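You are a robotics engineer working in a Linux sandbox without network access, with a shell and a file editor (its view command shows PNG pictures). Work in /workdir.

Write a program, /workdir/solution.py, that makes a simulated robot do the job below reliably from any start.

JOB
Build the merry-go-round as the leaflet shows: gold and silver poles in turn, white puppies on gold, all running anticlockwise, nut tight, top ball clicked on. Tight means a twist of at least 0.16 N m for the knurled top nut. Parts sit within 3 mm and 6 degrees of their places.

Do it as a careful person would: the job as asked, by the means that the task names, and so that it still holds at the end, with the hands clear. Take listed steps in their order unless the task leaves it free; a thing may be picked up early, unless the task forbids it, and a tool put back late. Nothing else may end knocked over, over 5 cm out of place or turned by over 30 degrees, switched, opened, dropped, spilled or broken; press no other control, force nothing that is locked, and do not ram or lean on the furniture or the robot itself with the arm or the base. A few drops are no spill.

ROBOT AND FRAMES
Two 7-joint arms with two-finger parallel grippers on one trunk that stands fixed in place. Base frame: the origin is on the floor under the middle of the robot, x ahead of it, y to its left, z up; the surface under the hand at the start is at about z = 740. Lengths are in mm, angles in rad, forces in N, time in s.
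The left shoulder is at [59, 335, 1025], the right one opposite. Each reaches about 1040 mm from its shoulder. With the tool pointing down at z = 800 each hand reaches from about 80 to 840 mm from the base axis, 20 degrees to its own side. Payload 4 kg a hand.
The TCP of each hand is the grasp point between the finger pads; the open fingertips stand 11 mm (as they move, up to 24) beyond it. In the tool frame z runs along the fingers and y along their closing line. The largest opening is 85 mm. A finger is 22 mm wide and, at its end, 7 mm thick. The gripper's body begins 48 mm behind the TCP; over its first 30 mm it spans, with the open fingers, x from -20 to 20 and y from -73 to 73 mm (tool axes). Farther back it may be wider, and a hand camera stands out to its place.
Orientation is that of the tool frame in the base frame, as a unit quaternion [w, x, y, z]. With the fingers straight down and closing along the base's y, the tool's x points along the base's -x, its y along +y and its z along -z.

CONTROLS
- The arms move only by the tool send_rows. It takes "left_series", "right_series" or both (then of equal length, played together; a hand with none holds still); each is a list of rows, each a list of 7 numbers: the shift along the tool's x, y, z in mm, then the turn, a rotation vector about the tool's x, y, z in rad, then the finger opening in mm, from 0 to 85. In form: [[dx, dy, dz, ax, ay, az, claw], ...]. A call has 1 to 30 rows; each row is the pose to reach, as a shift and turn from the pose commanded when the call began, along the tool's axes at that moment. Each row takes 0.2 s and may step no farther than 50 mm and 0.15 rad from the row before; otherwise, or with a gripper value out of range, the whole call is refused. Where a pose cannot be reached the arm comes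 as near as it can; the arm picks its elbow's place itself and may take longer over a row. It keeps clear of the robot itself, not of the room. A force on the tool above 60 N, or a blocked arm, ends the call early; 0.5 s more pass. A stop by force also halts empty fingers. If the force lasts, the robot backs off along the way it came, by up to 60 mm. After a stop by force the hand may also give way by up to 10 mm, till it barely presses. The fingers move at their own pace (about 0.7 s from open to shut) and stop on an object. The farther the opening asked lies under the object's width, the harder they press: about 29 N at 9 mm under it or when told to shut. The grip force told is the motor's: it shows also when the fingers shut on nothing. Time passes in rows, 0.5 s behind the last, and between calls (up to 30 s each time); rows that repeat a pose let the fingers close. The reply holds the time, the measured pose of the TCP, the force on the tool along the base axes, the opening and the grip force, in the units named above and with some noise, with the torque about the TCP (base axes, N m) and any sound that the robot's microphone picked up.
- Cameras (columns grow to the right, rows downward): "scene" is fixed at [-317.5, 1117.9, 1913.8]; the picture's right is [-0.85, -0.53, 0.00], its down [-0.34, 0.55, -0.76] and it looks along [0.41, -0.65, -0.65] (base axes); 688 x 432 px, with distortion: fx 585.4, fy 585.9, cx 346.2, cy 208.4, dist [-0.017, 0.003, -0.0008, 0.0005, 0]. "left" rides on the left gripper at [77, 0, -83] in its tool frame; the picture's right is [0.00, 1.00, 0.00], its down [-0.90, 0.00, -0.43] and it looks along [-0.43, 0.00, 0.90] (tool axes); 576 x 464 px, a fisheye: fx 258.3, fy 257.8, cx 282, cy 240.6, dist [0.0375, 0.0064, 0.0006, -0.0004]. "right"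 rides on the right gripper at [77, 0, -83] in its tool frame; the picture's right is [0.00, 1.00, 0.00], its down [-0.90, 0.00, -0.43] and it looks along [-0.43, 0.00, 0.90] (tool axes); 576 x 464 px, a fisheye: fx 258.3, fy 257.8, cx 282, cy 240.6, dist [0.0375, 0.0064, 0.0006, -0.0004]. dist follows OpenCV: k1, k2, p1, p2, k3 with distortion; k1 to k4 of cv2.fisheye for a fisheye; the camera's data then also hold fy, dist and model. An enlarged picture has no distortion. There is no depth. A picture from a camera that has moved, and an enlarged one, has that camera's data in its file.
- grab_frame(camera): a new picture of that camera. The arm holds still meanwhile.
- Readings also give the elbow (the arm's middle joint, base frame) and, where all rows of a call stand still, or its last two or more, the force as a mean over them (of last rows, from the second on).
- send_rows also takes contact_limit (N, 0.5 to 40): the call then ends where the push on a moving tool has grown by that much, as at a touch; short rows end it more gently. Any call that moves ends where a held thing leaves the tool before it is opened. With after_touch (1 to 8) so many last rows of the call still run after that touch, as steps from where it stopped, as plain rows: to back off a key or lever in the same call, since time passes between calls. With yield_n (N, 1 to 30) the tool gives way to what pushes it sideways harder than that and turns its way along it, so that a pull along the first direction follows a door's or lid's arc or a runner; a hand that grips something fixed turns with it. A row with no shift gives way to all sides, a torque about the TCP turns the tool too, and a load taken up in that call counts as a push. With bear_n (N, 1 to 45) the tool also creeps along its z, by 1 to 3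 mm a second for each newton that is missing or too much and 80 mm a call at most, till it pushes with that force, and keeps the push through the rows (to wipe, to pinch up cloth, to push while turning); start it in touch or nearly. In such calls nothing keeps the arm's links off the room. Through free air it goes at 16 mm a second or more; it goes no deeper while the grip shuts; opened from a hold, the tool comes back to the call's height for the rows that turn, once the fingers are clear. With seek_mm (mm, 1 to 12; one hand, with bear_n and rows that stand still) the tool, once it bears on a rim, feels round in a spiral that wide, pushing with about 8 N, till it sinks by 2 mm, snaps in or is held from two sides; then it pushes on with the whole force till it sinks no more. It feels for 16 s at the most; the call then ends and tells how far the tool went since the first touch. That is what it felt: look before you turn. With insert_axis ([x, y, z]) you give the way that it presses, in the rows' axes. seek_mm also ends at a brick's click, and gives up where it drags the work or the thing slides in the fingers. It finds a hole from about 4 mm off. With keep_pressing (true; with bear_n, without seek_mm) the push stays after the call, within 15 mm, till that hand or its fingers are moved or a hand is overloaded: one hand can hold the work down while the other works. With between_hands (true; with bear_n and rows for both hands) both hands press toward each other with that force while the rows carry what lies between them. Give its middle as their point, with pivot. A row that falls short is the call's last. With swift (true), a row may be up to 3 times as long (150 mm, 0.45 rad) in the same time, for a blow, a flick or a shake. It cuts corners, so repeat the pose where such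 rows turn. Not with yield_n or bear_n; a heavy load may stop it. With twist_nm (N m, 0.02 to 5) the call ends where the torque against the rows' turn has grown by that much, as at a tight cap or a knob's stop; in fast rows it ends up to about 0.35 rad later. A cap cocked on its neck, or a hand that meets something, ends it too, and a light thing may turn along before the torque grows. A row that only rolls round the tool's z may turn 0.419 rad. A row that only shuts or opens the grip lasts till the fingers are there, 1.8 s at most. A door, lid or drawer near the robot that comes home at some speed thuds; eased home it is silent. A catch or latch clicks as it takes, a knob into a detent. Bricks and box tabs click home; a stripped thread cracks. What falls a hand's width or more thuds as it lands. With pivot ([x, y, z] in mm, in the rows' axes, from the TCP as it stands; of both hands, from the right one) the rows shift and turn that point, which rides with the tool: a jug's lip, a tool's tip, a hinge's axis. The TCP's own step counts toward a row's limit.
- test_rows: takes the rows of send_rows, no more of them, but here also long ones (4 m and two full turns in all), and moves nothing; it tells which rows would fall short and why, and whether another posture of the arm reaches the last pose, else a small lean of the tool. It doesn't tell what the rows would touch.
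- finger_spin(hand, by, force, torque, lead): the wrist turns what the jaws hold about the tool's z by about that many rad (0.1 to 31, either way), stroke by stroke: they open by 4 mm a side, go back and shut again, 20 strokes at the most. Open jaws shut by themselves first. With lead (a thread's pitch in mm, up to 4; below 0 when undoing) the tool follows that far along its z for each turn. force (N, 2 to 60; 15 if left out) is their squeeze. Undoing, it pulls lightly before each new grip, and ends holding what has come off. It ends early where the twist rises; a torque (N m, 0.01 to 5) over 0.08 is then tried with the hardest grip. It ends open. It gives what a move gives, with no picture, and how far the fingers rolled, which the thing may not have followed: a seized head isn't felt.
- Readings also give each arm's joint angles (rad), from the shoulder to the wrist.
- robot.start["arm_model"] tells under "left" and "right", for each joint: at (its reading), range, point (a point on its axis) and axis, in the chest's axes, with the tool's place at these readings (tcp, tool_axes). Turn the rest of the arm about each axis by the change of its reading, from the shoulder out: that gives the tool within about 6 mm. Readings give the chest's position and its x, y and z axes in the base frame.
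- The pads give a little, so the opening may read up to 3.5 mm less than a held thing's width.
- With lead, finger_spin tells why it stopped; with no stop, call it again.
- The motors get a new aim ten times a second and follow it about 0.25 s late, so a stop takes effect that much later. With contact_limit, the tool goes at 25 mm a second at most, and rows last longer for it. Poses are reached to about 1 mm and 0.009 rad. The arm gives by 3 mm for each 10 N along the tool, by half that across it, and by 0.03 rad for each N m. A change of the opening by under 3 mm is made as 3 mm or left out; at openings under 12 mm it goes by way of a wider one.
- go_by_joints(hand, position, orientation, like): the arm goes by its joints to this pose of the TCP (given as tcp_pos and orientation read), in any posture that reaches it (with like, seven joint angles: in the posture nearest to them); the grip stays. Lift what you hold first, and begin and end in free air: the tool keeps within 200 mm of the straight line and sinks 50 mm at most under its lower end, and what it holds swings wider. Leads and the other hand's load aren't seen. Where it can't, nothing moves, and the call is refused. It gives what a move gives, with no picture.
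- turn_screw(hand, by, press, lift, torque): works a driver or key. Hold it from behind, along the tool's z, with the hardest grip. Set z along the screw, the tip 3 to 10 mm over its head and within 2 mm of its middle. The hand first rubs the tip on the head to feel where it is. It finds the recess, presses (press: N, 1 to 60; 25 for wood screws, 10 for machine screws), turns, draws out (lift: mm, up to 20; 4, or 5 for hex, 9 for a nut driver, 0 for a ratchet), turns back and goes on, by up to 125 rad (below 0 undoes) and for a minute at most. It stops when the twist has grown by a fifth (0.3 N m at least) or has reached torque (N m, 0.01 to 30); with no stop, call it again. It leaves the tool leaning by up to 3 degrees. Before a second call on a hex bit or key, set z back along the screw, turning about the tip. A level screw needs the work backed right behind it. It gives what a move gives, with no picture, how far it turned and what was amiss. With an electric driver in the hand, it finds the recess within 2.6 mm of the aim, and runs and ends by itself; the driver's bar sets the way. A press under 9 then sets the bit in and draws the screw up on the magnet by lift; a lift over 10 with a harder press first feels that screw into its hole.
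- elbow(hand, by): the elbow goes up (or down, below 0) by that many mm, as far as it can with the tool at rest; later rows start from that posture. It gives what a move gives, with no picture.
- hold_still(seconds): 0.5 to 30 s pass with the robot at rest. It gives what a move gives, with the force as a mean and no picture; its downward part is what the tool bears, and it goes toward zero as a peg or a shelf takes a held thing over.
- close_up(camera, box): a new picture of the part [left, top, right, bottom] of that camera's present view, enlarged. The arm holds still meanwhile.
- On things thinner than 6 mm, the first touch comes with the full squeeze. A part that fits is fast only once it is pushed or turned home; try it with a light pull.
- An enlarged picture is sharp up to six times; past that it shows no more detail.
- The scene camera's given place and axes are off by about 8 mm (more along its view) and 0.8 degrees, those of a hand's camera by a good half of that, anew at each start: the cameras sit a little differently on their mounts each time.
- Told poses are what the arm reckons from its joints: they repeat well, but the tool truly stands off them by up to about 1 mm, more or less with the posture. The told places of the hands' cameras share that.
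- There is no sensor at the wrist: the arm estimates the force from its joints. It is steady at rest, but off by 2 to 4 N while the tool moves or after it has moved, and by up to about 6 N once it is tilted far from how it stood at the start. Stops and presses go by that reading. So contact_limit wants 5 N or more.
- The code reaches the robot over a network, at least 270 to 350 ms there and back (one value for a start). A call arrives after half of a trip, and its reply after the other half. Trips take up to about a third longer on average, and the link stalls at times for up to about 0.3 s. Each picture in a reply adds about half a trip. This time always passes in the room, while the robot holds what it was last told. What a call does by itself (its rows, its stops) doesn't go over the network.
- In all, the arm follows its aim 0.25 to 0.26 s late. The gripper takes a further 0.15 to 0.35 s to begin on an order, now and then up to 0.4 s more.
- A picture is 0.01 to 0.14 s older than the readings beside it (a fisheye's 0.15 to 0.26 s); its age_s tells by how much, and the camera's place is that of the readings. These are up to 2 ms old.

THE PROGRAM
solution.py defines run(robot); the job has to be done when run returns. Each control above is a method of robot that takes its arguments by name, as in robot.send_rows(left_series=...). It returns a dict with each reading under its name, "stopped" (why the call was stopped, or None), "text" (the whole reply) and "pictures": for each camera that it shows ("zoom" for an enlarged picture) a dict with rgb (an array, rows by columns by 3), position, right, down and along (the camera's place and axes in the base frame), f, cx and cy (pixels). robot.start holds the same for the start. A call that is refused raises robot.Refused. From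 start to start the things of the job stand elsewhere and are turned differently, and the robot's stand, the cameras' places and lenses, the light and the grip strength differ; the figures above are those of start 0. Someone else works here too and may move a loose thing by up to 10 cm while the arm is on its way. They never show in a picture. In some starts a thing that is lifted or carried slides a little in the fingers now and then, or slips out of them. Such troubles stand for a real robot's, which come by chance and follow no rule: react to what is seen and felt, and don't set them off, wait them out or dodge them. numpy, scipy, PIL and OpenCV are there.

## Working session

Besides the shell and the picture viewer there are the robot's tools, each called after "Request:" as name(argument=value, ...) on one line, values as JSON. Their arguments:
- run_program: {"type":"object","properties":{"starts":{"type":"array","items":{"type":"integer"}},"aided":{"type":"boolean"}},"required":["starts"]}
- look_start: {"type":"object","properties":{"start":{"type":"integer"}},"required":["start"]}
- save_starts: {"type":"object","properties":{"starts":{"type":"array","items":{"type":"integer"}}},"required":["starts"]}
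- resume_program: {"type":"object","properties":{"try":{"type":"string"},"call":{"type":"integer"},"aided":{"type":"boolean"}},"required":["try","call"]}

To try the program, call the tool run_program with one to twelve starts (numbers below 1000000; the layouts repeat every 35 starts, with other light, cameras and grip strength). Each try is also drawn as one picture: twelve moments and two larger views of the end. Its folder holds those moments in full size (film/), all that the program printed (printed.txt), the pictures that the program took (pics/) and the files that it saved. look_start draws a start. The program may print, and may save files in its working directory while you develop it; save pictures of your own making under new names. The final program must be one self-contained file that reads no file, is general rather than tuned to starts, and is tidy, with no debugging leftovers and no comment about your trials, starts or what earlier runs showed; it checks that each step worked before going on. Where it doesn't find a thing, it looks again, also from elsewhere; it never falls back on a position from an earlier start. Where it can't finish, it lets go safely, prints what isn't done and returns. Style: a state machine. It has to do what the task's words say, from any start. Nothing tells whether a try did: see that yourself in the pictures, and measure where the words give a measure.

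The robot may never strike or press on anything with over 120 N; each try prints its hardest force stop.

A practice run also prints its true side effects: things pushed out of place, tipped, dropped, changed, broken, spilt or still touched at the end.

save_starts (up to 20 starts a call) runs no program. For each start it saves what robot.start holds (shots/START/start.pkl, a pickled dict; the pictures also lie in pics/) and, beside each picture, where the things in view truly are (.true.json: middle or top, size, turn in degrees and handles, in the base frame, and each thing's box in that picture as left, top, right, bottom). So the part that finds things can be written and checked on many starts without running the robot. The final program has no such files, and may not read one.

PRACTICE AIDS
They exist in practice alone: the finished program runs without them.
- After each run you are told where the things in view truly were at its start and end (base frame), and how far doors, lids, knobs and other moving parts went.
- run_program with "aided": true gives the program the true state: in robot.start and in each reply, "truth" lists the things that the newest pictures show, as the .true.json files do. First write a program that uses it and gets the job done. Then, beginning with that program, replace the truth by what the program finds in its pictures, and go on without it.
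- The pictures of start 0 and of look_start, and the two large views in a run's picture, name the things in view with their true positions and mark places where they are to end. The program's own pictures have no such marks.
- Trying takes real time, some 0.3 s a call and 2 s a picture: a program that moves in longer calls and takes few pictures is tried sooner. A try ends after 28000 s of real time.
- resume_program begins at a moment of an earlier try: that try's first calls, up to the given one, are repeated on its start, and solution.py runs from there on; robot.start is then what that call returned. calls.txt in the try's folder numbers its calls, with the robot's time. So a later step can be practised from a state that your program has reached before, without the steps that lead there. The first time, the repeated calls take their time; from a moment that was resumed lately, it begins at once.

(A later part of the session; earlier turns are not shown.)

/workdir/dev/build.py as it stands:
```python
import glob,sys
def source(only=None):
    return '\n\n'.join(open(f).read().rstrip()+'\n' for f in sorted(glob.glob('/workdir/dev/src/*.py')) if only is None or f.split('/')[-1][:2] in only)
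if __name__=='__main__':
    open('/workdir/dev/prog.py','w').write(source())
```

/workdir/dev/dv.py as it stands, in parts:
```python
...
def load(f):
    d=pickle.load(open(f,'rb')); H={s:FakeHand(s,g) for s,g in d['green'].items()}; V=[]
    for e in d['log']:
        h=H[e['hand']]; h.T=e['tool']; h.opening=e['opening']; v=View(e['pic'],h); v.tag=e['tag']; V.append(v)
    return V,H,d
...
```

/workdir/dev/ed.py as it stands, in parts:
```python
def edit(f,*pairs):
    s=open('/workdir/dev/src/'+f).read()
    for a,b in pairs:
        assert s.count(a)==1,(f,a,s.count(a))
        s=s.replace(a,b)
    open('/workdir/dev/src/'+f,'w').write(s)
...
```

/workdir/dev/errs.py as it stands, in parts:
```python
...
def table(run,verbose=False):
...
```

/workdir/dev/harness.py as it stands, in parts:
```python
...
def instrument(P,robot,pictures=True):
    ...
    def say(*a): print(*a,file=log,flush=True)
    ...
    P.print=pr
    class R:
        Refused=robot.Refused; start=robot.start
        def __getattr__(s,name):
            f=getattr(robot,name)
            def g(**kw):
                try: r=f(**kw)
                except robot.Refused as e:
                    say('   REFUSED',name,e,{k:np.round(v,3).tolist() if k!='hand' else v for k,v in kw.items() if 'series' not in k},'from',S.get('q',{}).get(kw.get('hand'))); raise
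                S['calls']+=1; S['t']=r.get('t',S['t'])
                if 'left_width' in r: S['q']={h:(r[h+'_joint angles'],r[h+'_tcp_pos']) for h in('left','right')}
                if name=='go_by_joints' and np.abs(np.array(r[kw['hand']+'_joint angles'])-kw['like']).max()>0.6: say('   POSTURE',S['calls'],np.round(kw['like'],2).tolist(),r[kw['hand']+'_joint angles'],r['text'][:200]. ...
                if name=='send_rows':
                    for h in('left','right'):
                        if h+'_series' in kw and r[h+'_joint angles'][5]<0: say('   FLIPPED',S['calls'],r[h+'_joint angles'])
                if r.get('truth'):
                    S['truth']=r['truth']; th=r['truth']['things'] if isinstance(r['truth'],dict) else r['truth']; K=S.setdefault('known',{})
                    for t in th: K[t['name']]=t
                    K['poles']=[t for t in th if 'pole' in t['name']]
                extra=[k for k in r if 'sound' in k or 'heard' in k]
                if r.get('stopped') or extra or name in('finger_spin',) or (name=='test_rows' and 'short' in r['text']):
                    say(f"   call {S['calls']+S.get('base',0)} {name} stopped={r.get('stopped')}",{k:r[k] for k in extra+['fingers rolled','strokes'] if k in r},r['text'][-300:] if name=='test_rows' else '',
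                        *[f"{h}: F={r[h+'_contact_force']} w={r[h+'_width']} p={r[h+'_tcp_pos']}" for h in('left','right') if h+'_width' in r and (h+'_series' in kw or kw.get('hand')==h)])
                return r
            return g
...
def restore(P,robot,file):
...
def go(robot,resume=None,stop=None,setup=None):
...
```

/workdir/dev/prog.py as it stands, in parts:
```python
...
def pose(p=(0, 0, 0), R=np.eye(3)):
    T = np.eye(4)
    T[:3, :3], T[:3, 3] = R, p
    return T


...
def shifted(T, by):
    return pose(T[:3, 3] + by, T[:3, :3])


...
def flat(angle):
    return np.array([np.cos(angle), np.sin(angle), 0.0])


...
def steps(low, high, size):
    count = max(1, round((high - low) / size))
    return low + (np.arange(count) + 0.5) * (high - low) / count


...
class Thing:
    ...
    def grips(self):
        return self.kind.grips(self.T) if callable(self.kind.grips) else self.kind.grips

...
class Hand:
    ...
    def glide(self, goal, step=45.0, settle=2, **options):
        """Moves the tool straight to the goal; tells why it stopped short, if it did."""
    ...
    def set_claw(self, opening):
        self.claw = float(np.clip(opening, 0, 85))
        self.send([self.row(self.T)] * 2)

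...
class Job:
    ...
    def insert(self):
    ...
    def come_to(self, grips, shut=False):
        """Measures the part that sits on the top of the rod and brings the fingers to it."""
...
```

```bash
cd /workdir; sed -n '660,730p' runs/036_start62/calls.txt | cut -c1-220; python3 - <<'E'
import pickle
d=pickle.load(open('/workdir/runs/036_start62/fits/133.pkl','rb'))
t=d['truth']; print(type(t)); 
for x in (t['things'] if isinstance(t,dict) else t): print(x)
E
```

```text
660 1332.0 s send_rows
661 1334.0 s send_rows
662 1336.1 s send_rows
663 1339.4 s go_by_joints
664 1340.9 s send_rows
665 1341.3 s close_up
666 1342.3 s test_rows
667 1343.7 s send_rows
668 1346.1 s send_rows
669 1348.6 s send_rows
670 1350.3 s send_rows
671 1352.1 s send_rows
672 1352.4 s close_up
673 1353.8 s test_rows
674 1355.7 s send_rows
675 1356.1 s close_up
676 1356.6 s test_rows
677 1358.7 s send_rows
678 1359.0 s close_up
679 1363.3 s go_by_joints
680 1364.7 s send_rows
681 1365.1 s close_up
682 1365.7 s test_rows
683 1367.6 s send_rows
684 1367.9 s close_up
685 1369.2 s test_rows
686 1371.0 s send_rows
687 1371.3 s close_up
688 1373.8 s send_rows
689 1375.7 s send_rows
690 1377.5 s send_rows
691 1379.6 s send_rows
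692 1381.6 s send_rows
693 1384.7 s go_by_joints
694 1386.1 s send_rows
695 1386.5 s close_up
696 1387.5 s test_rows
697 1389.0 s send_rows
698 1391.4 s send_rows
699 1393.1 s send_rows
700 1394.7 s send_rows
701 1396.3 s send_rows
702 1396.7 s close_up
703 1401.2 s go_by_joints
704 1402.6 s send_rows
705 1406.6 s go_by_joints
706 1408.0 s send_rows
707 1408.4 s close_up
708 1409.9 s send_rows
709 1411.9 s go_by_joints
710 1413.5 s send_rows
711 1413.9 s close_up
712 1416.2 s send_rows
713 1417.6 s go_by_joints
714 1419.0 s send_rows
715 1420.7 s send_rows
716 1422.5 s send_rows
717 1486.3 s finger_spin
718 1546.2 s finger_spin
719 1609.6 s finger_spin
720 1611.2 s send_rows
721 1611.6 s close_up
722 1615.7 s go_by_joints
723 1617.1 s send_rows
724 1620.2 s go_by_joints
725 1623.1 s go_by_joints
726 1624.6 s send_rows
727 1624.9 s close_up
728 1625.5 s test_rows
729 1627.3 s send_rows
730 1627.6 s close_up
<class 'list'>
{'name': 'round red base', 'centre': [566.0, 20.0, 847.0], 'size': [184.0, 184.0, 214.0], 'yaw': 84.0, 'tilt': 0, 'foot_top_z': [740.0, 954.0]}
{'name': 'white bearing ring', 'centre': [565.0, 21.0, 768.0], 'size': [36.0, 36.0, 9.0], 'yaw': -38.0, 'tilt': 0, 'foot_top_z': [764.0, 773.0]}
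{'name': 'teal turntable', 'centre': [566.0, 21.0, 786.0], 'size': [172.0, 172.0, 27.0], 'yaw': -158.0, 'tilt': 0, 'foot_top_z': [773.0, 800.0]}
{'name': 'gold pole', 'centre': [574.0, 84.0, 827.0], 'size': [11.0, 11.0, 96.0], 'yaw': -98.0, 'tilt': 0, 'foot_top_z': [779.0, 875.0]}
{'name': 'white wooden puppy', 'centre': [616.0, -18.0, 836.0], 'size': [55.0, 12.0, 39.0], 'yaw': 150.0, 'tilt': 0, 'foot_top_z': [817.0, 856.0]}
{'name': 'silver pole', 'centre': [515.0, 60.0, 827.0], 'size': [11.0, 11.0, 96.0], 'yaw': -38.0, 'tilt': 0, 'foot_top_z': [779.0, 875.0]}
{'name': 'brown wooden puppy', 'centre': [625.0, 46.0, 817.0], 'size': [55.0, 12.0, 39.0], 'yaw': 113.0, 'tilt': 0, 'foot_top_z': [798.0, 837.0]}
{'name': 'gold pole', 'centre': [507.0, -4.0, 827.0], 'size': [11.0, 11.0, 96.0], 'yaw': -68.0, 'tilt': 0, 'foot_top_z': [779.0, 875.0]}
{'name': 'white wooden puppy', 'centre': [507.0, -3.0, 836.0], 'size': [55.0, 12.0, 39.0], 'yaw': 113.0, 'tilt': 0, 'foot_top_z': [817.0, 856.0]}
{'name': 'silver pole', 'centre': [558.0, -43.0, 827.0], 'size': [11.0, 11.0, 96.0], 'yaw': -7.0, 'tilt': 0, 'foot_top_z': [779.0, 875.0]}
{'name': 'brown wooden puppy', 'centre': [557.0, -43.0, 817.0], 'size': [55.0, 12.0, 39.0], 'yaw': 173.0, 'tilt': 0, 'foot_top_z': [798.0, 837.0]}
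{'name': 'gold pole', 'centre': [617.0, -18.0, 827.0], 'size': [11.0, 11.0, 96.0], 'yaw': -34.0, 'tilt': 0, 'foot_top_z': [779.0, 875.0]}
{'name': 'white wooden puppy', 'centre': [575.0, 85.0, 836.0], 'size': [55.0, 12.0, 39.0], 'yaw': 82.0, 'tilt': 0, 'foot_top_z': [817.0, 856.0]}
{'name': 'silver pole', 'centre': [625.0, 45.0, 827.0], 'size': [11.0, 11.0, 96.0], 'yaw': -67.0, 'tilt': 0, 'foot_top_z': [779.0, 875.0]}
{'name': 'brown wooden puppy', 'centre': [515.0, 60.0, 817.0], 'size': [55.0, 12.0, 39.0], 'yaw': 142.0, 'tilt': 0, 'foot_top_z': [798.0, 837.0]}
{'name': 'striped drum', 'centre': [566.0, 21.0, 822.0], 'size': [46.0, 46.0, 44.0], 'yaw': -139.0, 'tilt': 0, 'foot_top_z': [800.0, 844.0]}
```

```bash
cd /workdir/dev; python3 - <<'E'
from ed import edit
edit('harness.py',("""                extra=[k for k in r if 'sound' in k or 'heard' in k]
""","""                    watch(th,name)
                extra=[k for k in r if 'sound' in k or 'heard' in k]
"""),("""    class R:
        Refused=robot.Refused; start=robot.start
""","""    def watch(th,name):
        tt=S['known'].get('teal turntable'); W=S.setdefault('watch',{})
        if not tt or abs(tt['centre'][2]-786)>3: return
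        for t in th:
            if 'pole' in t['name'] and 'holder' not in t['name'] or 'wooden puppy' in t['name']:
                c=np.array(t['centre'][:2])-tt['centre'][:2]
                if abs(np.hypot(*c)-64)<9 and 810<t['centre'][2]<840:
                    a=np.degrees(np.arctan2(c[1],c[0])); ideal=a-((a-tt['yaw']+15)%30-15); e=round((t['yaw']-ideal+45)%90-45,1)
                    key=(t['name'].split()[0],round((ideal-tt['yaw'])%360/30)); old=W.get(key)
                    if old is None or abs(old[0]-e)>1.4 or abs(old[1]-t['tilt'])>1.4:
                        if old is not None and S['state'] not in('straighten',): say(f"   TWIST call {S['calls']+S.get('base',0)} {name} {S['state']} {S.get('part')} {key} at {a:.0f}: {old} -> {(e,t['tilt'])}")
                        W[key]=(e,t['tilt'])
    class R:
        Refused=robot.Refused; start=robot.start
"""))
E
cat > ../solution.py <<'E'
import sys; sys.path.insert(0,'/workdir/dev')
import harness
def run(robot):
    harness.go(robot,resume='/workdir/runs/036_start62/ck_672.pkl',stop=lambda job,state: state.__name__=='screw')
E
python3 build.py; cat ed.py
```

```text
def edit(f,*pairs):
    s=open('/workdir/dev/src/'+f).read()
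    for a,b in pairs:
        assert s.count(a)==1,(f,a,s.count(a))
        s=s.replace(a,b)
    open('/workdir/dev/src/'+f,'w').write(s)
def between(f,start,end,new):
    s=open('/workdir/dev/src/'+f).read(); assert s.count(start)==1,(start,s.count(start)); i=s.index(start); j=s.index(end,i+1) if end else len(s)
    open('/workdir/dev/src/'+f,'w').write(s[:i]+new+s[j:])
Traceback (most recent call last):
  File "<stdin>", line 2, in <module>
  File "/workdir/dev/ed.py", line 2, in edit
    s=open('/workdir/dev/src/'+f).read()
      ~~~~^^^^^^^^^^^^^^^^^^^^^^^
FileNotFoundError: [Errno 2] No such file or directory: '/workdir/dev/src/harness.py'
```

View /workdir/runs/036_start62/film.png

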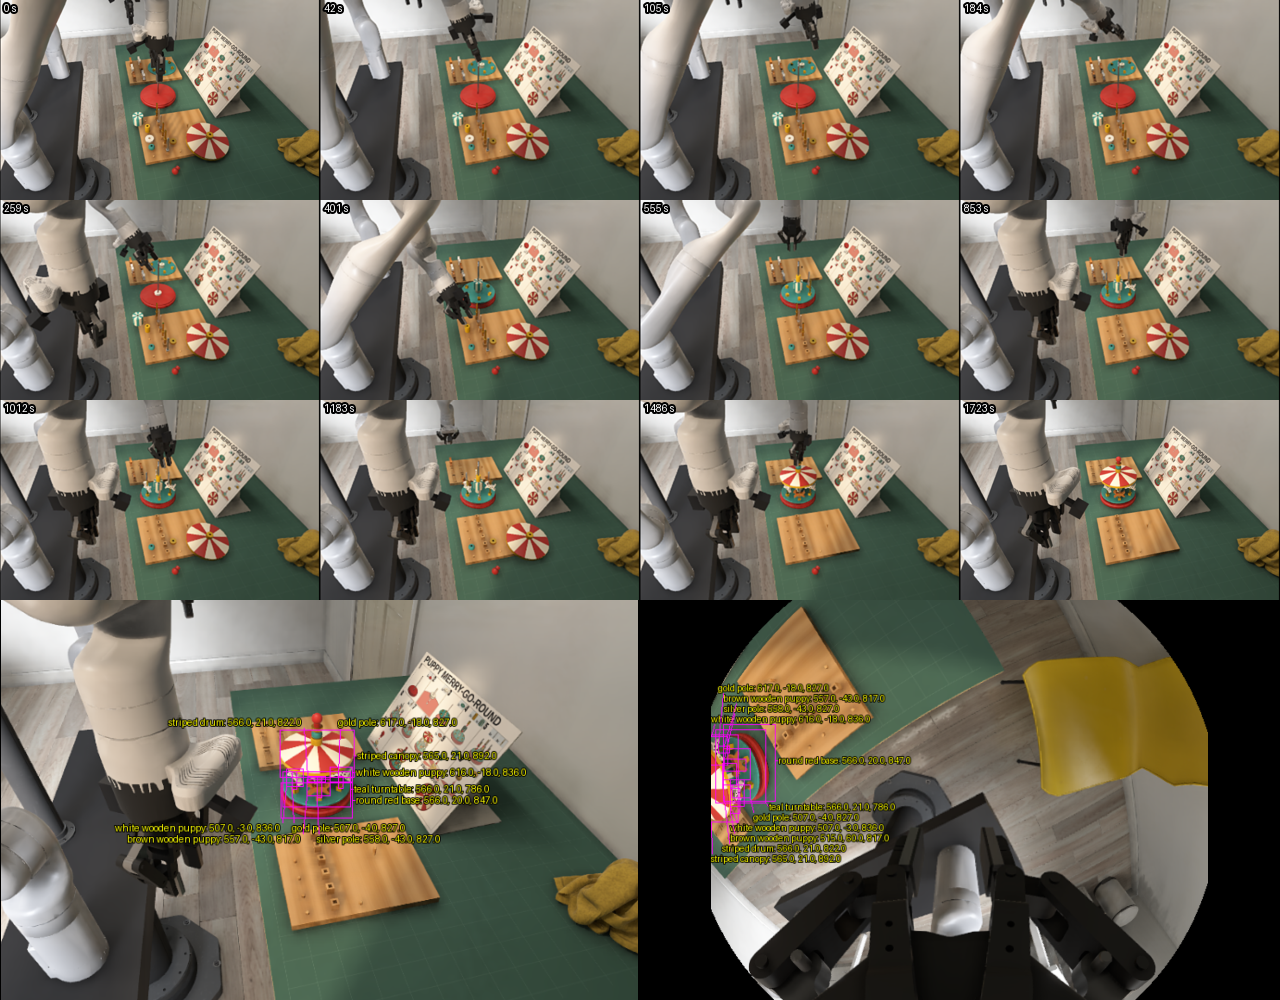

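```bash
cd /workdir/dev; python3 - <<'E'
from ed import edit
edit('../harness.py',("""                extra=[k for k in r if 'sound' in k or 'heard' in k]
""","""                    watch(th,name)
                extra=[k for k in r if 'sound' in k or 'heard' in k]
"""),("""    class R:
        Refused=robot.Refused; start=robot.start
""","""    def watch(th,name):
        tt=S['known'].get('teal turntable'); W=S.setdefault('watch',{})
        if not tt or abs(tt['centre'][2]-786)>3: return
        for t in th:
            if 'pole' in t['name'] and 'holder' not in t['name'] or 'wooden puppy' in t['name']:
                c=np.array(t['centre'][:2])-tt['centre'][:2]
                if abs(np.hypot(*c)-64)<9 and 810<t['centre'][2]<840:
                    a=np.degrees(np.arctan2(c[1],c[0])); ideal=a-((a-tt['yaw']+15)%30-15); e=round(float((t['yaw']-ideal+45)%90-45),1)
                    key=(t['name'].split()[0],round((ideal-tt['yaw'])%360/30)); old=W.get(key)
                    if old is None or abs(old[0]-e)>1.4 or abs(old[1]-t['tilt'])>1.4:
                        if old is not None and S['state'] not in('straighten',): say(f"   TWIST call {S['calls']+S.get('base',0)} {name} {S['state']} {S.get('part')} {key} at {a:.0f}: {old} -> {(e,t['tilt'])}")
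                        W[key]=(e,t['tilt'])
    class R:
        Refused=robot.Refused; start=robot.start
"""))
E
grep -n TWIST harness.py | cut -c1-80
```

```text
20:                        if old is not None and S['state'] not in('straighten'
```

Request:
resume_program(try="036_start62", call=672, aided=true)

```text
start 62: the program ran to its end; ended at 1401 s after 30 calls; force stops 0; side effects: none; picture: runs/037_start62/film.png
truly, at the start (base frame, mm): round red base middle [566.0, 20.0, 847.0], turned 84.0 degrees; white bearing ring middle [469.0, -254.0, 762.0], turned -90.0 degrees; teal turntable middle [643.0, 260.0, 772.0], turned -90.0 degrees; gold pole middle [523.0, -145.0, 806.0], turned -90.0 degrees; white wooden puppy middle [517.0, 337.0, 777.0], turned -90.0 degrees; silver pole middle [523.0, -183.0, 806.0], turned -90.0 degrees; brown wooden puppy middle [517.0, 259.0, 777.0], turned -90.0 degrees; gold pole middle [523.0, -259.0, 806.0], turned -90.0 degrees; white wooden puppy middle [517.0, 181.0, 777.0], turned -90.0 degrees; silver pole middle [523.0, -221.0, 806.0], turned -90.0 degrees; brown wooden puppy middle [465.0, 337.0, 777.0], turned -90.0 degrees; gold pole middle [523.0, -297.0, 806.0], turned -90.0 degrees; white wooden puppy middle [465.0, 259.0, 777.0], turned -90.0 degrees; silver pole middle [523.0, -335.0, 806.0], turned -90.0 degrees; brown wooden puppy middle [465.0, 181.0, 777.0], turned -90.0 degrees; striped drum middle [438.0, -151.0, 780.0], turned -145.0 degrees
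truly, at the end (base frame, mm): round red base middle [566.0, 20.0, 847.0], turned 84.0 degrees; white bearing ring middle [565.0, 21.0, 768.0], turned -38.0 degrees; teal turntable middle [566.0, 20.0, 786.0], turned -158.0 degrees; gold pole middle [575.0, 84.0, 827.0], turned -98.0 degrees; white wooden puppy middle [616.0, -18.0, 836.0], turned 142.0 degrees; silver pole middle [516.0, 60.0, 827.0], turned -38.0 degrees; brown wooden puppy middle [625.0, 46.0, 817.0], turned 112.0 degrees; gold pole middle [507.0, -4.0, 827.0], turned -68.0 degrees; white wooden puppy middle [507.0, -3.0, 836.0], turned 112.0 degrees; silver pole middle [556.0, -43.0, 827.0], turned -7.0 degrees; brown wooden puppy middle [555.0, -42.0, 817.0], turned 173.0 degrees; gold pole middle [617.0, -19.0, 827.0], turned -38.0 degrees; white wooden puppy middle [575.0, 85.0, 836.0], turned 82.0 degrees; silver pole middle [625.0, 45.0, 827.0], turned -67.0 degrees; brown wooden puppy middle [515.0, 60.0, 817.0], turned 142.0 degrees; striped drum middle [566.0, 21.0, 822.0], turned -139.0 degrees
left 2 t 1400.7 real 52
```

```bash
cd /workdir; grep -n "TWIST\|^\[" runs/037_start62/log.txt | cut -c1-200
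```

```text
1:[672 t=0 real=0] next_step nut
2:[672 t=0 real=0] choose nut
3:[672 t=0 real=1] aim nut
5:[678 t=1363 real=8] inspect nut
7:[684 t=1372 real=17] grasp nut
10:[691 t=1384 real=27] insert nut
13:[699 t=1397 real=47] release nut
14:[701 t=1401 real=51] check nut
16:[702 t=1401 real=52] done nut
17:[702 t=1401 real=52] next_step nut
```

```bash
cd /workdir; cat > solution.py <<'E'
import sys; sys.path.insert(0,'/workdir/dev')
import harness, numpy as np
def run(robot):
    last=None
    robot.grab_frame(camera='scene')
    for k in range(60):
        r=robot.hold_still(seconds=10)
        th=r['truth']; now=np.array([[*t['centre'],t['yaw'],t['tilt']] for t in th]); names=[t['name'] for t in th]
        if last is not None and last.shape==now.shape:
            for n,a,b in zip(names,last,now):
                if np.abs(a-b).max()>0.5: print(r['t'],n,a,b)
        last=now
E
```

```text
(no output)
```

Request:
resume_program(try="036_start62", call=672, aided=true)

```text
start 62: the program ran to its end; ended at 2008 s after 61 calls; force stops 0; side effects: none; picture: runs/038_start62/film.png
truly, at the start (base frame, mm): round red base middle [566.0, 20.0, 847.0], turned 84.0 degrees; white bearing ring middle [469.0, -254.0, 762.0], turned -90.0 degrees; teal turntable middle [643.0, 260.0, 772.0], turned -90.0 degrees; gold pole middle [523.0, -145.0, 806.0], turned -90.0 degrees; white wooden puppy middle [517.0, 337.0, 777.0], turned -90.0 degrees; silver pole middle [523.0, -183.0, 806.0], turned -90.0 degrees; brown wooden puppy middle [517.0, 259.0, 777.0], turned -90.0 degrees; gold pole middle [523.0, -259.0, 806.0], turned -90.0 degrees; white wooden puppy middle [517.0, 181.0, 777.0], turned -90.0 degrees; silver pole middle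 [523.0, -221.0, 806.0], turned -90.0 degrees; brown wooden puppy middle [465.0, 337.0, 777.0], turned -90.0 degrees; gold pole middle [523.0, -297.0, 806.0], turned -90.0 degrees; white wooden puppy middle [465.0, 259.0, 777.0], turned -90.0 degrees; silver pole middle [523.0, -335.0, 806.0], turned -90.0 degrees; brown wooden puppy middle [465.0, 181.0, 777.0], turned -90.0 degrees; striped drum middle [438.0, -151.0, 780.0], turned -145.0 degrees
truly, at the end (base frame, mm): round red base middle [566.0, 20.0, 847.0], turned 84.0 degrees; teal turntable middle [566.0, 20.0, 786.0], turned -158.0 degrees; gold pole middle [575.0, 84.0, 827.0], turned -98.0 degrees; white wooden puppy middle [616.0, -18.0, 836.0], turned 142.0 degrees; silver pole middle [516.0, 60.0, 827.0], turned -38.0 degrees; brown wooden puppy middle [625.0, 46.0, 817.0], turned 112.0 degrees; gold pole middle [507.0, -4.0, 827.0], turned -68.0 degrees; white wooden puppy middle [507.0, -3.0, 836.0], turned 112.0 degrees; silver pole middle [556.0, -43.0, 827.0], turned -7.0 degrees; brown wooden puppy middle [555.0, -43.0, 817.0], turned 173.0 degrees; gold pole middle [617.0, -19.0, 827.0], turned -38.0 degrees; white wooden puppy middle [575.0, 85.0, 836.0], turned 82.0 degrees; brown wooden puppy middle [515.0, 60.0, 817.0], turned 142.0 degrees; striped drum middle [566.0, 21.0, 822.0], turned -139.0 degrees; striped canopy middle [565.0, 20.0, 892.0], turned -38.0 degrees; teal bead middle [565.0, 20.0, 924.0], turned -98.0 degrees
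```

```bash
cd /workdir; cat runs/038_start62/printed.txt | head -40; python3 - <<'E'
import pickle,glob
for n in range(113,147):
    d=pickle.load(open(f'/workdir/runs/036_start62/fits/{n:03d}.pkl','rb'))
    t=d['truth']
    print(n,d['state'],d['part'],[(x['name'][:3],x['centre'][:2],x['yaw'],x['tilt']) for x in t if ('silver' in x['name'] or 'brown' in x['name']) and x['centre'][1]<-30])
E
```

```text
113 review turntable [('sil', [558.0, -43.0], -7.0, 0), ('bro', [557.0, -43.0], 173.0, 0)]
114 review turntable [('sil', [558.0, -43.0], -7.0, 0), ('bro', [557.0, -43.0], 173.0, 0)]
115 review turntable [('sil', [558.0, -43.0], -7.0, 0), ('bro', [557.0, -43.0], 173.0, 0)]
116 aim canopy [('sil', [558.0, -43.0], -7.0, 0), ('bro', [557.0, -43.0], 173.0, 0)]
117 inspect canopy [('sil', [558.0, -43.0], -7.0, 0), ('bro', [557.0, -43.0], 173.0, 0)]
118 grasp canopy [('sil', [558.0, -43.0], -7.0, 0), ('bro', [557.0, -43.0], 173.0, 0)]
119 insert canopy [('sil', [558.0, -43.0], -7.0, 0), ('bro', [557.0, -43.0], 173.0, 0)]
120 insert canopy [('sil', [558.0, -43.0], -7.0, 0), ('bro', [557.0, -43.0], 173.0, 0)]
121 check canopy [('sil', [558.0, -43.0], -7.0, 0), ('bro', [557.0, -43.0], 173.0, 0)]
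122 aim bead [('sil', [558.0, -43.0], -7.0, 0), ('bro', [557.0, -43.0], 173.0, 0)]
123 inspect bead [('sil', [558.0, -43.0], -7.0, 0), ('bro', [557.0, -43.0], 173.0, 0)]
124 grasp bead [('sil', [558.0, -43.0], -7.0, 0), ('bro', [557.0, -43.0], 173.0, 0)]
125 insert bead [('sil', [558.0, -43.0], -7.0, 0), ('bro', [557.0, -43.0], 173.0, 0)]
126 insert bead [('sil', [558.0, -43.0], -7.0, 0), ('bro', [557.0, -43.0], 173.0, 0)]
127 check bead [('sil', [558.0, -43.0], -7.0, 0), ('bro', [557.0, -43.0], 173.0, 0)]
128 aim nut [('sil', [558.0, -43.0], -7.0, 0), ('bro', [557.0, -43.0], 173.0, 0)]
129 inspect nut [('sil', [558.0, -43.0], -7.0, 0), ('bro', [557.0, -43.0], 173.0, 0)]
130 grasp nut [('sil', [558.0, -43.0], -7.0, 0), ('bro', [557.0, -43.0], 173.0, 0)]
131 insert nut [('sil', [558.0, -43.0], -7.0, 0), ('bro', [557.0, -43.0], 173.0, 0)]
132 insert nut [('sil', [558.0, -43.0], -7.0, 0), ('bro', [557.0, -43.0], 173.0, 0)]
133 check nut [('sil', [558.0, -43.0], -7.0, 0), ('bro', [557.0, -43.0], 173.0, 0)]
134 screw nut [('sil', [558.0, -43.0], -7.0, 0), ('bro', [557.0, -43.0], 173.0, 0)]
135 screw nut [('sil', [558.0, -43.0], -7.0, 0), ('bro', [557.0, -43.0], 173.0, 0)]
136 screw nut [('sil', [558.0, -43.0], -7.0, 0), ('bro', [557.0, -43.0], 173.0, 0)]
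137 check nut [('sil', [558.0, -43.0], -7.0, 0), ('bro', [557.0, -43.0], 173.0, 0)]
138 aim top ball [('sil', [558.0, -43.0], -7.0, 0), ('bro', [557.0, -43.0], 173.0, 0)]
139 inspect top ball [('sil', [558.0, -43.0], -7.0, 0), ('bro', [557.0, -43.0], 173.0, 0)]
140 grasp top ball [('sil', [558.0, -43.0], -7.0, 0), ('bro', [557.0, -43.0], 173.0, 0)]
141 insert top ball [('sil', [558.0, -43.0], -7.0, 0), ('bro', [557.0, -43.0], 173.0, 0)]
142 insert top ball [('sil', [558.0, -43.0], -7.0, 0), ('bro', [557.0, -43.0], 173.0, 0)]
143 click top ball [('sil', [558.0, -43.0], -7.0, 0), ('bro', [557.0, -43.0], 173.0, 0)]
144 click top ball [('sil', [558.0, -43.0], -7.0, 0), ('bro', [557.0, -43.0], 173.0, 0)]
145 click top ball [('sil', [558.0, -43.0], -7.0, 0), ('bro', [557.0, -43.0], 173.0, 0)]
146 check top ball [('sil', [558.0, -43.0], -7.0, 0), ('bro', [557.0, -43.0], 173.0, 0)]
```

```bash
cd /workdir/dev; cat > ev.py <<'E'
"""spontaneous moves of built-in poles/puppies, by the window in which they came"""
import sys,collections,numpy as np
from errs import table
win=collections.Counter()
for run in sys.argv[1:]:
    rows=table(run)
    for k,v in rows.items():
        for a,b in zip(v,v[1:]):
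            if (abs(a[3]-b[3])>1.4 or abs(a[4]-b[4])>1.4) and int(b[0])-int(a[0])<3 and a is not v[0] and 'review' not in (a[1],) :
                print(run[-12:],k,f'{a[0]}{a[1]}/{a[2]}->{b[1]}/{b[2]}',a[3:],'->',b[3:]); win[a[1],b[1],b[2]]+=1
print(win.most_common())
E
python3 ev.py ../runs/026_* ../runs/034_* ../runs/036_* 2>&1 | cut -c1-170
```

```text
/026_start10 ('gold', 6) 106insert/brown puppy->check/brown puppy (np.float64(1.0), 0) -> (np.float64(4.0), 0)
/026_start10 ('white', 6) 106insert/brown puppy->check/brown puppy (np.float64(0.0), 0) -> (np.float64(11.0), 0)
/026_start11 ('gold', 8) 157screw/nut->check/nut (np.float64(0.0), 0) -> (np.float64(4.0), 0)
/026_start11 ('white', 8) 157screw/nut->check/nut (np.float64(0.0), 0) -> (np.float64(10.0), 0)
/026_start12 ('silver', 6) 053insert/silver pole->check/silver pole (np.float64(0.0), 0) -> (np.float64(0.0), 4)
/026_start12 ('silver', 6) 099insert/brown puppy->check/brown puppy (np.float64(0.0), 4) -> (np.float64(0.0), 0)
/026_start12 ('silver', 10) 112insert/brown puppy->check/brown puppy (np.float64(0.0), 4) -> (np.float64(0.0), 0)
/026_start12 ('gold', 0) 086insert/white puppy->check/white puppy (np.float64(0.0), 4) -> (np.float64(0.0), 0)
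/026_start13 ('silver', 0) 062insert/silver pole->check/silver pole (np.float64(0.0), 0) -> (np.float64(0.0), 3)
/026_start13 ('silver', 0) 096insert/brown puppy->check/brown puppy (np.float64(0.0), 3) -> (np.float64(0.0), 0)
s/026_start2 ('silver', 6) 094insert/brown puppy->check/brown puppy (np.float64(0.0), 0) -> (np.float64(0.0), 2)
s/026_start2 ('silver', 2) 112insert/brown puppy->check/brown puppy (np.float64(0.0), 4) -> (np.float64(0.0), 0)
s/026_start6 ('gold', 4) 104insert/brown puppy->check/brown puppy (np.float64(0.0), 0) -> (np.float64(0.0), 4)
s/026_start6 ('silver', 6) 060insert/silver pole->check/silver pole (np.float64(0.0), 0) -> (np.float64(-0.0), 4)
s/026_start6 ('silver', 6) 104insert/brown puppy->check/brown puppy (np.float64(-0.0), 4) -> (np.float64(-1.0), 0)
s/026_start6 ('silver', 10) 104insert/brown puppy->check/brown puppy (np.float64(0.0), 0) -> (np.float64(0.0), 4)
s/026_start6 ('silver', 2) 104insert/brown puppy->check/brown puppy (np.float64(0.0), 0) -> (np.float64(0.0), 4)
s/026_start6 ('silver', 2) 118insert/brown puppy->check/brown puppy (np.float64(0.0), 4) -> (np.float64(0.0), 0)
s/026_start6 ('white', 4) 104insert/brown puppy->check/brown puppy (np.float64(1.0), 0) -> (np.float64(0.0), 4)
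s/026_start8 ('gold', 10) 057insert/silver pole->check/silver pole (np.float64(1.0), 0) -> (np.float64(0.0), 4)
s/026_start8 ('gold', 10) 086insert/silver pole->check/silver pole (np.float64(0.0), 5) -> (np.float64(0.0), 0)
s/026_start8 ('gold', 2) 082grasp/silver pole->aim/silver pole (np.float64(0.0), 0) -> (np.float64(0.0), 4)
s/026_start8 ('silver', 4) 082grasp/silver pole->aim/silver pole (np.float64(-0.0), 0) -> (np.float64(-0.0), 4)
s/026_start9 ('gold', 8) 059insert/gold pole->check/gold pole (np.float64(0.0), 4) -> (np.float64(0.0), 2)
s/026_start9 ('gold', 8) 065insert/silver pole->check/silver pole (np.float64(0.0), 2) -> (np.float64(0.0), 0)
s/026_start9 ('white', 0) 097insert/brown puppy->check/brown puppy (np.float64(-1.0), 0) -> (np.float64(6.0), 0)
/034_start17 ('silver', 6) 053insert/gold pole->check/gold pole (np.float64(0.0), 4) -> (np.float64(0.0), 0)
/034_start17 ('silver', 6) 087insert/brown puppy->check/brown puppy (np.float64(0.0), 0) -> (np.float64(0.0), 2)
/034_start17 ('gold', 0) 094insert/brown puppy->check/brown puppy (np.float64(0.0), 0) -> (np.float64(3.0), 0)
/034_start17 ('white', 0) 094insert/brown puppy->check/brown puppy (np.float64(0.0), 0) -> (np.float64(5.0), 0)
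/034_start18 ('gold', 4) 069insert/white puppy->check/white puppy (np.float64(0.0), 4) -> (np.float64(0.0), 0)
/034_start18 ('gold', 4) 104insert/brown puppy->check/brown puppy (np.float64(0.0), 0) -> (np.float64(0.0), 3)
/034_start18 ('gold', 8) 076insert/white puppy->check/white puppy (np.float64(0.0), 4) -> (np.float64(0.0), 0)
/034_start18 ('gold', 8) 104insert/brown puppy->check/brown puppy (np.float64(0.0), 0) -> (np.float64(0.0), 4)
/034_start18 ('silver', 10) 083insert/white puppy->check/white puppy (np.float64(-1.0), 0) -> (np.float64(0.0), 4)
/034_start18 ('silver', 10) 097insert/brown puppy->check/brown puppy (np.float64(0.0), 4) -> (np.float64(0.0), 0)
/034_start18 ('gold', 0) 062insert/silver pole->check/silver pole (np.float64(-1.0), 3) -> (np.float64(0.0), 0)
/034_start18 ('gold', 0) 104insert/brown puppy->check/brown puppy (np.float64(0.0), 0) -> (np.float64(0.0), 3)
/034_start18 ('silver', 2) 083insert/white puppy->check/white puppy (np.float64(0.0), 0) -> (np.float64(0.0), 4)
/034_start18 ('silver', 2) 104insert/brown puppy->check/brown puppy (np.float64(0.0), 4) -> (np.float64(-1.0), 2)
/034_start18 ('white', 4) 104insert/brown puppy->check/brown puppy (np.float64(0.0), 0) -> (np.float64(0.0), 3)
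/034_start18 ('white', 8) 104insert/brown puppy->check/brown puppy (np.float64(0.0), 0) -> (np.float64(-1.0), 4)
/034_start18 ('white', 0) 104insert/brown puppy->check/brown puppy (np.float64(0.0), 0) -> (np.float64(0.0), 3)
/034_start19 ('gold', 8) 087insert/white puppy->check/white puppy (np.float64(0.0), 0) -> (np.float64(-2.0), 0)
/034_start19 ('white', 8) 087insert/white puppy->check/white puppy (np.float64(0.0), 0) -> (np.float64(-5.0), 0)
/034_start20 ('gold', 8) 056insert/silver pole->check/silver pole (np.float64(0.0), 3) -> (np.float64(0.0), 0)
/034_start21 ('gold', 4) 047insert/gold pole->check/gold pole (np.float64(2.0), 0) -> (np.float64(0.0), 4)
/034_start21 ('gold', 4) 075insert/white puppy->check/white puppy (np.float64(0.0), 4) -> (np.float64(0.0), 0)
/034_start21 ('silver', 6) 047insert/gold pole->check/gold pole (np.float64(0.0), 1) -> (np.float64(0.0), 4)
/034_start21 ('silver', 6) 096insert/brown puppy->check/brown puppy (np.float64(0.0), 4) -> (np.float64(0.0), 0)
/034_start21 ('silver', 2) 129insert/canopy->check/canopy (np.float64(0.0), 0) -> (np.float64(-4.0), 0)
/034_start21 ('brown', 2) 129insert/canopy->check/canopy (np.float64(0.0), 0) -> (np.float64(-5.0), 0)
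/034_start22 ('gold', 8) 133insert/canopy->check/canopy (np.float64(0.0), 0) -> (np.float64(2.0), 0)
/034_start22 ('white', 8) 133insert/canopy->check/canopy (np.float64(0.0), 0) -> (np.float64(5.0), 0)
/034_start23 ('silver', 4) 109insert/brown puppy->check/brown puppy (np.float64(0.0), 0) -> (np.float64(0.0), 2)
/034_start23 ('silver', 4) 116insert/brown puppy->check/brown puppy (np.float64(0.0), 2) -> (np.float64(0.0), 0)
/034_start23 ('gold', 6) 089insert/white puppy->check/white puppy (np.float64(0.0), 3) -> (np.float64(0.0), 0)
/034_start23 ('brown', 4) 116insert/brown puppy->check/brown puppy (np.float64(-0.0), 2) -> (np.float64(0.0), 0)
/034_start24 ('silver', 6) 143screw/nut->check/nut (np.float64(0.0), 0) -> (np.float64(-4.0), 0)
/034_start24 ('brown', 6) 143screw/nut->check/nut (np.float64(0.0), 0) -> (np.float64(-5.0), 0)
/034_start25 ('silver', 6) 090insert/brown puppy->check/brown puppy (np.float64(1.0), 0) -> (np.float64(0.0), 2)
/034_start26 ('gold', 0) 140insert/nut->check/nut (np.float64(1.0), 0) -> (np.float64(0.0), 3)
/034_start26 ('white', 0) 140insert/nut->check/nut (np.float64(1.0), 0) -> (np.float64(1.0), 3)
/036_start28 ('silver', 6) 140insert/bead->check/bead (np.float64(0.0), 0) -> (np.float64(4.0), 0)
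/036_start28 ('gold', 8) 081insert/white puppy->check/white puppy (np.float64(0.0), 0) -> (np.float64(0.0), 4)
/036_start28 ('gold', 0) 081insert/white puppy->check/white puppy (np.float64(0.0), 4) -> (np.float64(2.0), 0)
/036_start28 ('silver', 2) 081insert/white puppy->check/white puppy (np.float64(0.0), 0) -> (np.float64(0.0), 4)
/036_start28 ('silver', 2) 102insert/brown puppy->check/brown puppy (np.float64(0.0), 4) -> (np.float64(0.0), 0)
/036_start28 ('white', 8) 081insert/white puppy->check/white puppy (np.float64(0.0), 0) -> (np.float64(0.0), 4)
/036_start28 ('brown', 6) 140insert/bead->check/bead (np.float64(0.0), 0) -> (np.float64(5.0), 0)
/036_start31 ('gold', 4) 035insert/silver pole->check/silver pole (np.float64(0.0), 0) -> (np.float64(0.0), 3)
/036_start31 ('gold', 4) 066insert/white puppy->check/white puppy (np.float64(0.0), 4) -> (np.float64(0.0), 0)
/036_start33 ('silver', 6) 094insert/white puppy->check/white puppy (np.float64(0.0), 0) -> (np.float64(0.0), 3)
/036_start33 ('silver', 6) 101insert/brown puppy->check/brown puppy (np.float64(0.0), 3) -> (np.float64(0.0), 0)
/036_start33 ('gold', 8) 094insert/white puppy->check/white puppy (np.float64(-0.0), 0) -> (np.float64(0.0), 4)
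/036_start33 ('white', 8) 094insert/white puppy->check/white puppy (np.float64(0.0), 0) -> (np.float64(0.0), 4)
/036_start34 ('white', 0) 139screw/nut->check/nut (np.float64(0.0), 0) -> (np.float64(-5.0), 0)
/036_start58 ('silver', 6) 091insert/brown puppy->check/brown puppy (np.float64(0.0), 4) -> (np.float64(1.0), 0)
/036_start58 ('silver', 10) 057insert/gold pole->check/gold pole (np.float64(0.0), 3) -> (np.float64(0.0), 1)
/036_start58 ('silver', 10) 124insert/canopy->check/canopy (np.float64(1.0), 0) -> (np.float64(6.0), 0)
/036_start58 ('brown', 10) 124insert/canopy->check/canopy (np.float64(1.0), 0) -> (np.float64(8.0), 0)
/036_start62 ('gold', 4) 047insert/silver pole->check/silver pole (np.float64(0.0), 0) -> (np.float64(0.0), 3)
/036_start62 ('gold', 4) 066insert/white puppy->check/white puppy (np.float64(0.0), 4) -> (np.float64(0.0), 0)
/036_start62 ('gold', 4) 132insert/nut->check/nut (np.float64(0.0), 0) -> (np.float64(4.0), 0)
/036_start62 ('gold', 8) 047insert/silver pole->check/silver pole (np.float64(0.0), 2) -> (np.float64(0.0), 0)
/036_start62 ('white', 4) 132insert/nut->check/nut (np.float64(0.0), 0) -> (np.float64(8.0), 0)
[(('insert', 'check', 'brown puppy'), 33), (('insert', 'check', 'white puppy'), 18), (('insert', 'check', 'silver pole'), 11), (('insert', 'check', 'canopy'), 6), (('scre
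```

```bash
cd /workdir; cat > dev/exp_twist.py <<'E'
import sys; sys.path.insert(0,'/workdir/dev')
import harness, numpy as np, time
def go(robot,plan):
    import prog as P
    R,S=harness.instrument(P,robot,False)
    job=harness.restore(P,R,'/workdir/runs/036_start62/ck_672.pkl'); S['base']=672; S['state']='exp'
    robot.grab_frame(camera='scene')
    bead=job.small[5]
    job.steps.insert(0,P.Step(job.choose,bead,job.base,P.pose(176*P.Z),38))
    job.come_to(P.BEAD.grips[:1]); h=job.hand; T=h.T.copy(); op=h.claw
    for name,n in plan:
        t0=time.time()
        for k in range(n):
            S['part']=f'{name} {k}'
            if name=='grip':
                h.set_claw(0); h.set_claw(op)
            elif name=='drop':
                h.set_claw(0); h.glide(P.shifted(T,1.5*P.Z),3); h.set_claw(op); h.glide(T,3)
            elif name=='side':
                h.set_claw(0); h.glide(P.shifted(T,1.2*P.flat(k*2.4)),3); h.set_claw(op); h.glide(T,3)
            elif name=='press':
                h.set_claw(0); h.glide(P.shifted(T,-1.5*P.Z),3); h.set_claw(op); h.glide(T,3)
            elif name=='hold':
                if k==0: h.set_claw(0)
                R.hold_still(seconds=3)
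                if k==n-1: h.set_claw(op)
        P.say('done',name,n,S['t'],round(time.time()-t0),S['known']['round red base']['centre'],S['known']['teal turntable']['yaw'],S['watch'])
E
cat > solution.py <<'E'
import sys; sys.path.insert(0,'/workdir/dev')
import exp_twist
def run(robot):
    exp_twist.go(robot,[('hold',30),('grip',40),('drop',40),('press',40),('side',40)])
E
```

```text
(no output)
```

Request:
resume_program(try="036_start62", call=672, aided=true)

```text
start 62: the program ran to its end; ended at 2404 s after 608 calls; force stops 0; side effects: none; picture: runs/039_start62/film.png
truly, at the start (base frame, mm): round red base middle [566.0, 20.0, 847.0], turned 84.0 degrees; white bearing ring middle [469.0, -254.0, 762.0], turned -90.0 degrees; teal turntable middle [643.0, 260.0, 772.0], turned -90.0 degrees; gold pole middle [523.0, -145.0, 806.0], turned -90.0 degrees; white wooden puppy middle [517.0, 337.0, 777.0], turned -90.0 degrees; silver pole middle [523.0, -183.0, 806.0], turned -90.0 degrees; brown wooden puppy middle [517.0, 259.0, 777.0], turned -90.0 degrees; gold pole middle [523.0, -259.0, 806.0], turned -90.0 degrees; white wooden puppy middle [517.0, 181.0, 777.0], turned -90.0 degrees; silver pole middle [523.0, -221.0, 806.0], turned -90.0 degrees; brown wooden puppy middle [465.0, 337.0, 777.0], turned -90.0 degrees; gold pole middle [523.0, -297.0, 806.0], turned -90.0 degrees; white wooden puppy middle [465.0, 259.0, 777.0], turned -90.0 degrees; silver pole middle [523.0, -335.0, 806.0], turned -90.0 degrees; brown wooden puppy middle [465.0, 181.0, 777.0], turned -90.0 degrees; striped drum middle [438.0, -151.0, 780.0], turned -145.0 degrees
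truly, at the end (base frame, mm): round red base middle [565.0, 20.0, 847.0], turned 84.0 degrees; teal turntable middle [566.0, 20.0, 786.0], turned -158.0 degrees; gold pole middle [574.0, 83.0, 827.0], turned -98.0 degrees; white wooden puppy middle [616.0, -19.0, 836.0], turned 148.0 degrees; silver pole middle [515.0, 59.0, 827.0], turned -38.0 degrees; brown wooden puppy middle [624.0, 45.0, 817.0], turned 113.0 degrees; gold pole middle [507.0, -4.0, 827.0], turned -68.0 degrees; white wooden puppy middle [506.0, -3.0, 836.0], turned 112.0 degrees; silver pole middle [554.0, -43.0, 827.0], turned -8.0 degrees; brown wooden puppy middle [554.0, -43.0, 817.0], turned 172.0 degrees; gold pole middle [616.0, -19.0, 827.0], turned -34.0 degrees; white wooden puppy middle [574.0, 84.0, 836.0], turned 82.0 degrees; brown wooden puppy middle [515.0, 60.0, 817.0], turned 142.0 degrees; striped drum middle [566.0, 20.0, 822.0], turned -139.0 degrees; striped canopy middle [565.0, 20.0, 892.0], turned -38.0 degrees; teal bead middle [566.0, 20.0, 924.0], turned -109.0 degrees
```

```bash
cd /workdir; d=$(ls -d runs/* | tail -1); echo $d; cat $d/printed.txt | head; cut -c1-420 $d/log.txt | head -90
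```

```text
runs/039_start62
   loc#1 q=0.85 at [565.   19.7 924. ] d=[-1.3 -0.2 -0.3] rot=[ 0.  -0.1  0. ] lean=0.1 true-[0.  0.3 0. ]
   loc#2 q=0.84 at [565.   19.7 924. ] d=[-1.3 -0.2  3.7] rot=[ 0.  -0.1  0. ] lean=0.1 true-[0.  0.3 0. ]
   loc#3 q=0.83 at [564.9  19.7 923.9] d=[-1.3 -0.1  7.7] rot=[ 0. -0.  0.] lean=0.1 true-[0.1 0.3 0.1]
   TWIST call 697 hold_still exp hold 8 ('silver', 2) at -100: (1.0, 2) -> (0.0, 4)
   TWIST call 697 hold_still exp hold 8 ('brown', 2) at -101: (1.0, 2) -> (0.0, 4)
done hold 30 1501.8 401 [566.0, 20.0, 847.0] -158.0 {('gold', 8): (0.0, 0), ('white', 4): (0.0, 0), ('silver', 10): (0.0, 0), ('brown', 6): (0.0, 0), ('gold', 0): (0.0, 0), ('white', 0): (0.0, 0), ('silver', 2): (0.0, 4), ('brown', 2): (0.0, 4), ('gold', 4): (0.0, 0), ('white', 8): (-0.0, 0), ('brown', 10): (0.0, 0)}
done grip 40 1640.8 278 [566.0, 20.0, 847.0] -158.0 {('gold', 8): (0.0, 0), ('white', 4): (0.0, 0), ('silver', 10): (0.0, 0), ('brown', 6): (0.0, 0), ('gold', 0): (0.0, 0), ('white', 0): (0.0, 0), ('silver', 2): (0.0, 4), ('brown', 2): (0.0, 4), ('gold', 4): (0.0, 0), ('white', 8): (-0.0, 0), ('brown', 10): (0.0, 0)}
done drop 40 1893.8 432 [566.0, 20.0, 847.0] -158.0 {('gold', 8): (0.0, 0), ('white', 4): (0.0, 0), ('silver', 10): (0.0, 0), ('brown', 6): (0.0, 0), ('gold', 0): (0.0, 0), ('white', 0): (0.0, 0), ('silver', 2): (0.0, 4), ('brown', 2): (0.0, 4), ('gold', 4): (0.0, 0), ('white', 8): (-0.0, 0), ('brown', 10): (0.0, 0)}
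   TWIST call 1104 send_rows exp press 36 ('white', 4) at -38: (0.0, 0) -> (6.0, 0)
   TWIST call 1104 send_rows exp press 36 ('gold', 4) at -38: (0.0, 0) -> (4.0, 0)
done press 40 2148.2 504 [565.0, 20.0, 847.0] -158.0 {('gold', 8): (0.0, 0), ('white', 4): (6.0, 0), ('silver', 10): (0.0, 0), ('brown', 6): (0.0, 0), ('gold', 0): (0.0, 0), ('white', 0): (0.0, 0), ('silver', 2): (0.0, 4), ('brown', 2): (0.0, 4), ('gold', 4): (4.0, 0), ('white', 8): (-0.0, 0), ('brown', 10): (0.0, 0)}
done side 40 2404.0 506 [565.0, 20.0, 847.0] -158.0 {('gold', 8): (0.0, 0), ('white', 4): (6.0, 0), ('silver', 10): (0.0, 0), ('brown', 6): (0.0, 0), ('gold', 0): (0.0, 0), ('white', 0): (0.0, 0), ('silver', 2): (0.0, 4), ('brown', 2): (0.0, 4), ('gold', 4): (4.0, 0), ('white', 8): (-0.0, 0), ('brown', 10): (0.0, 0)}
```

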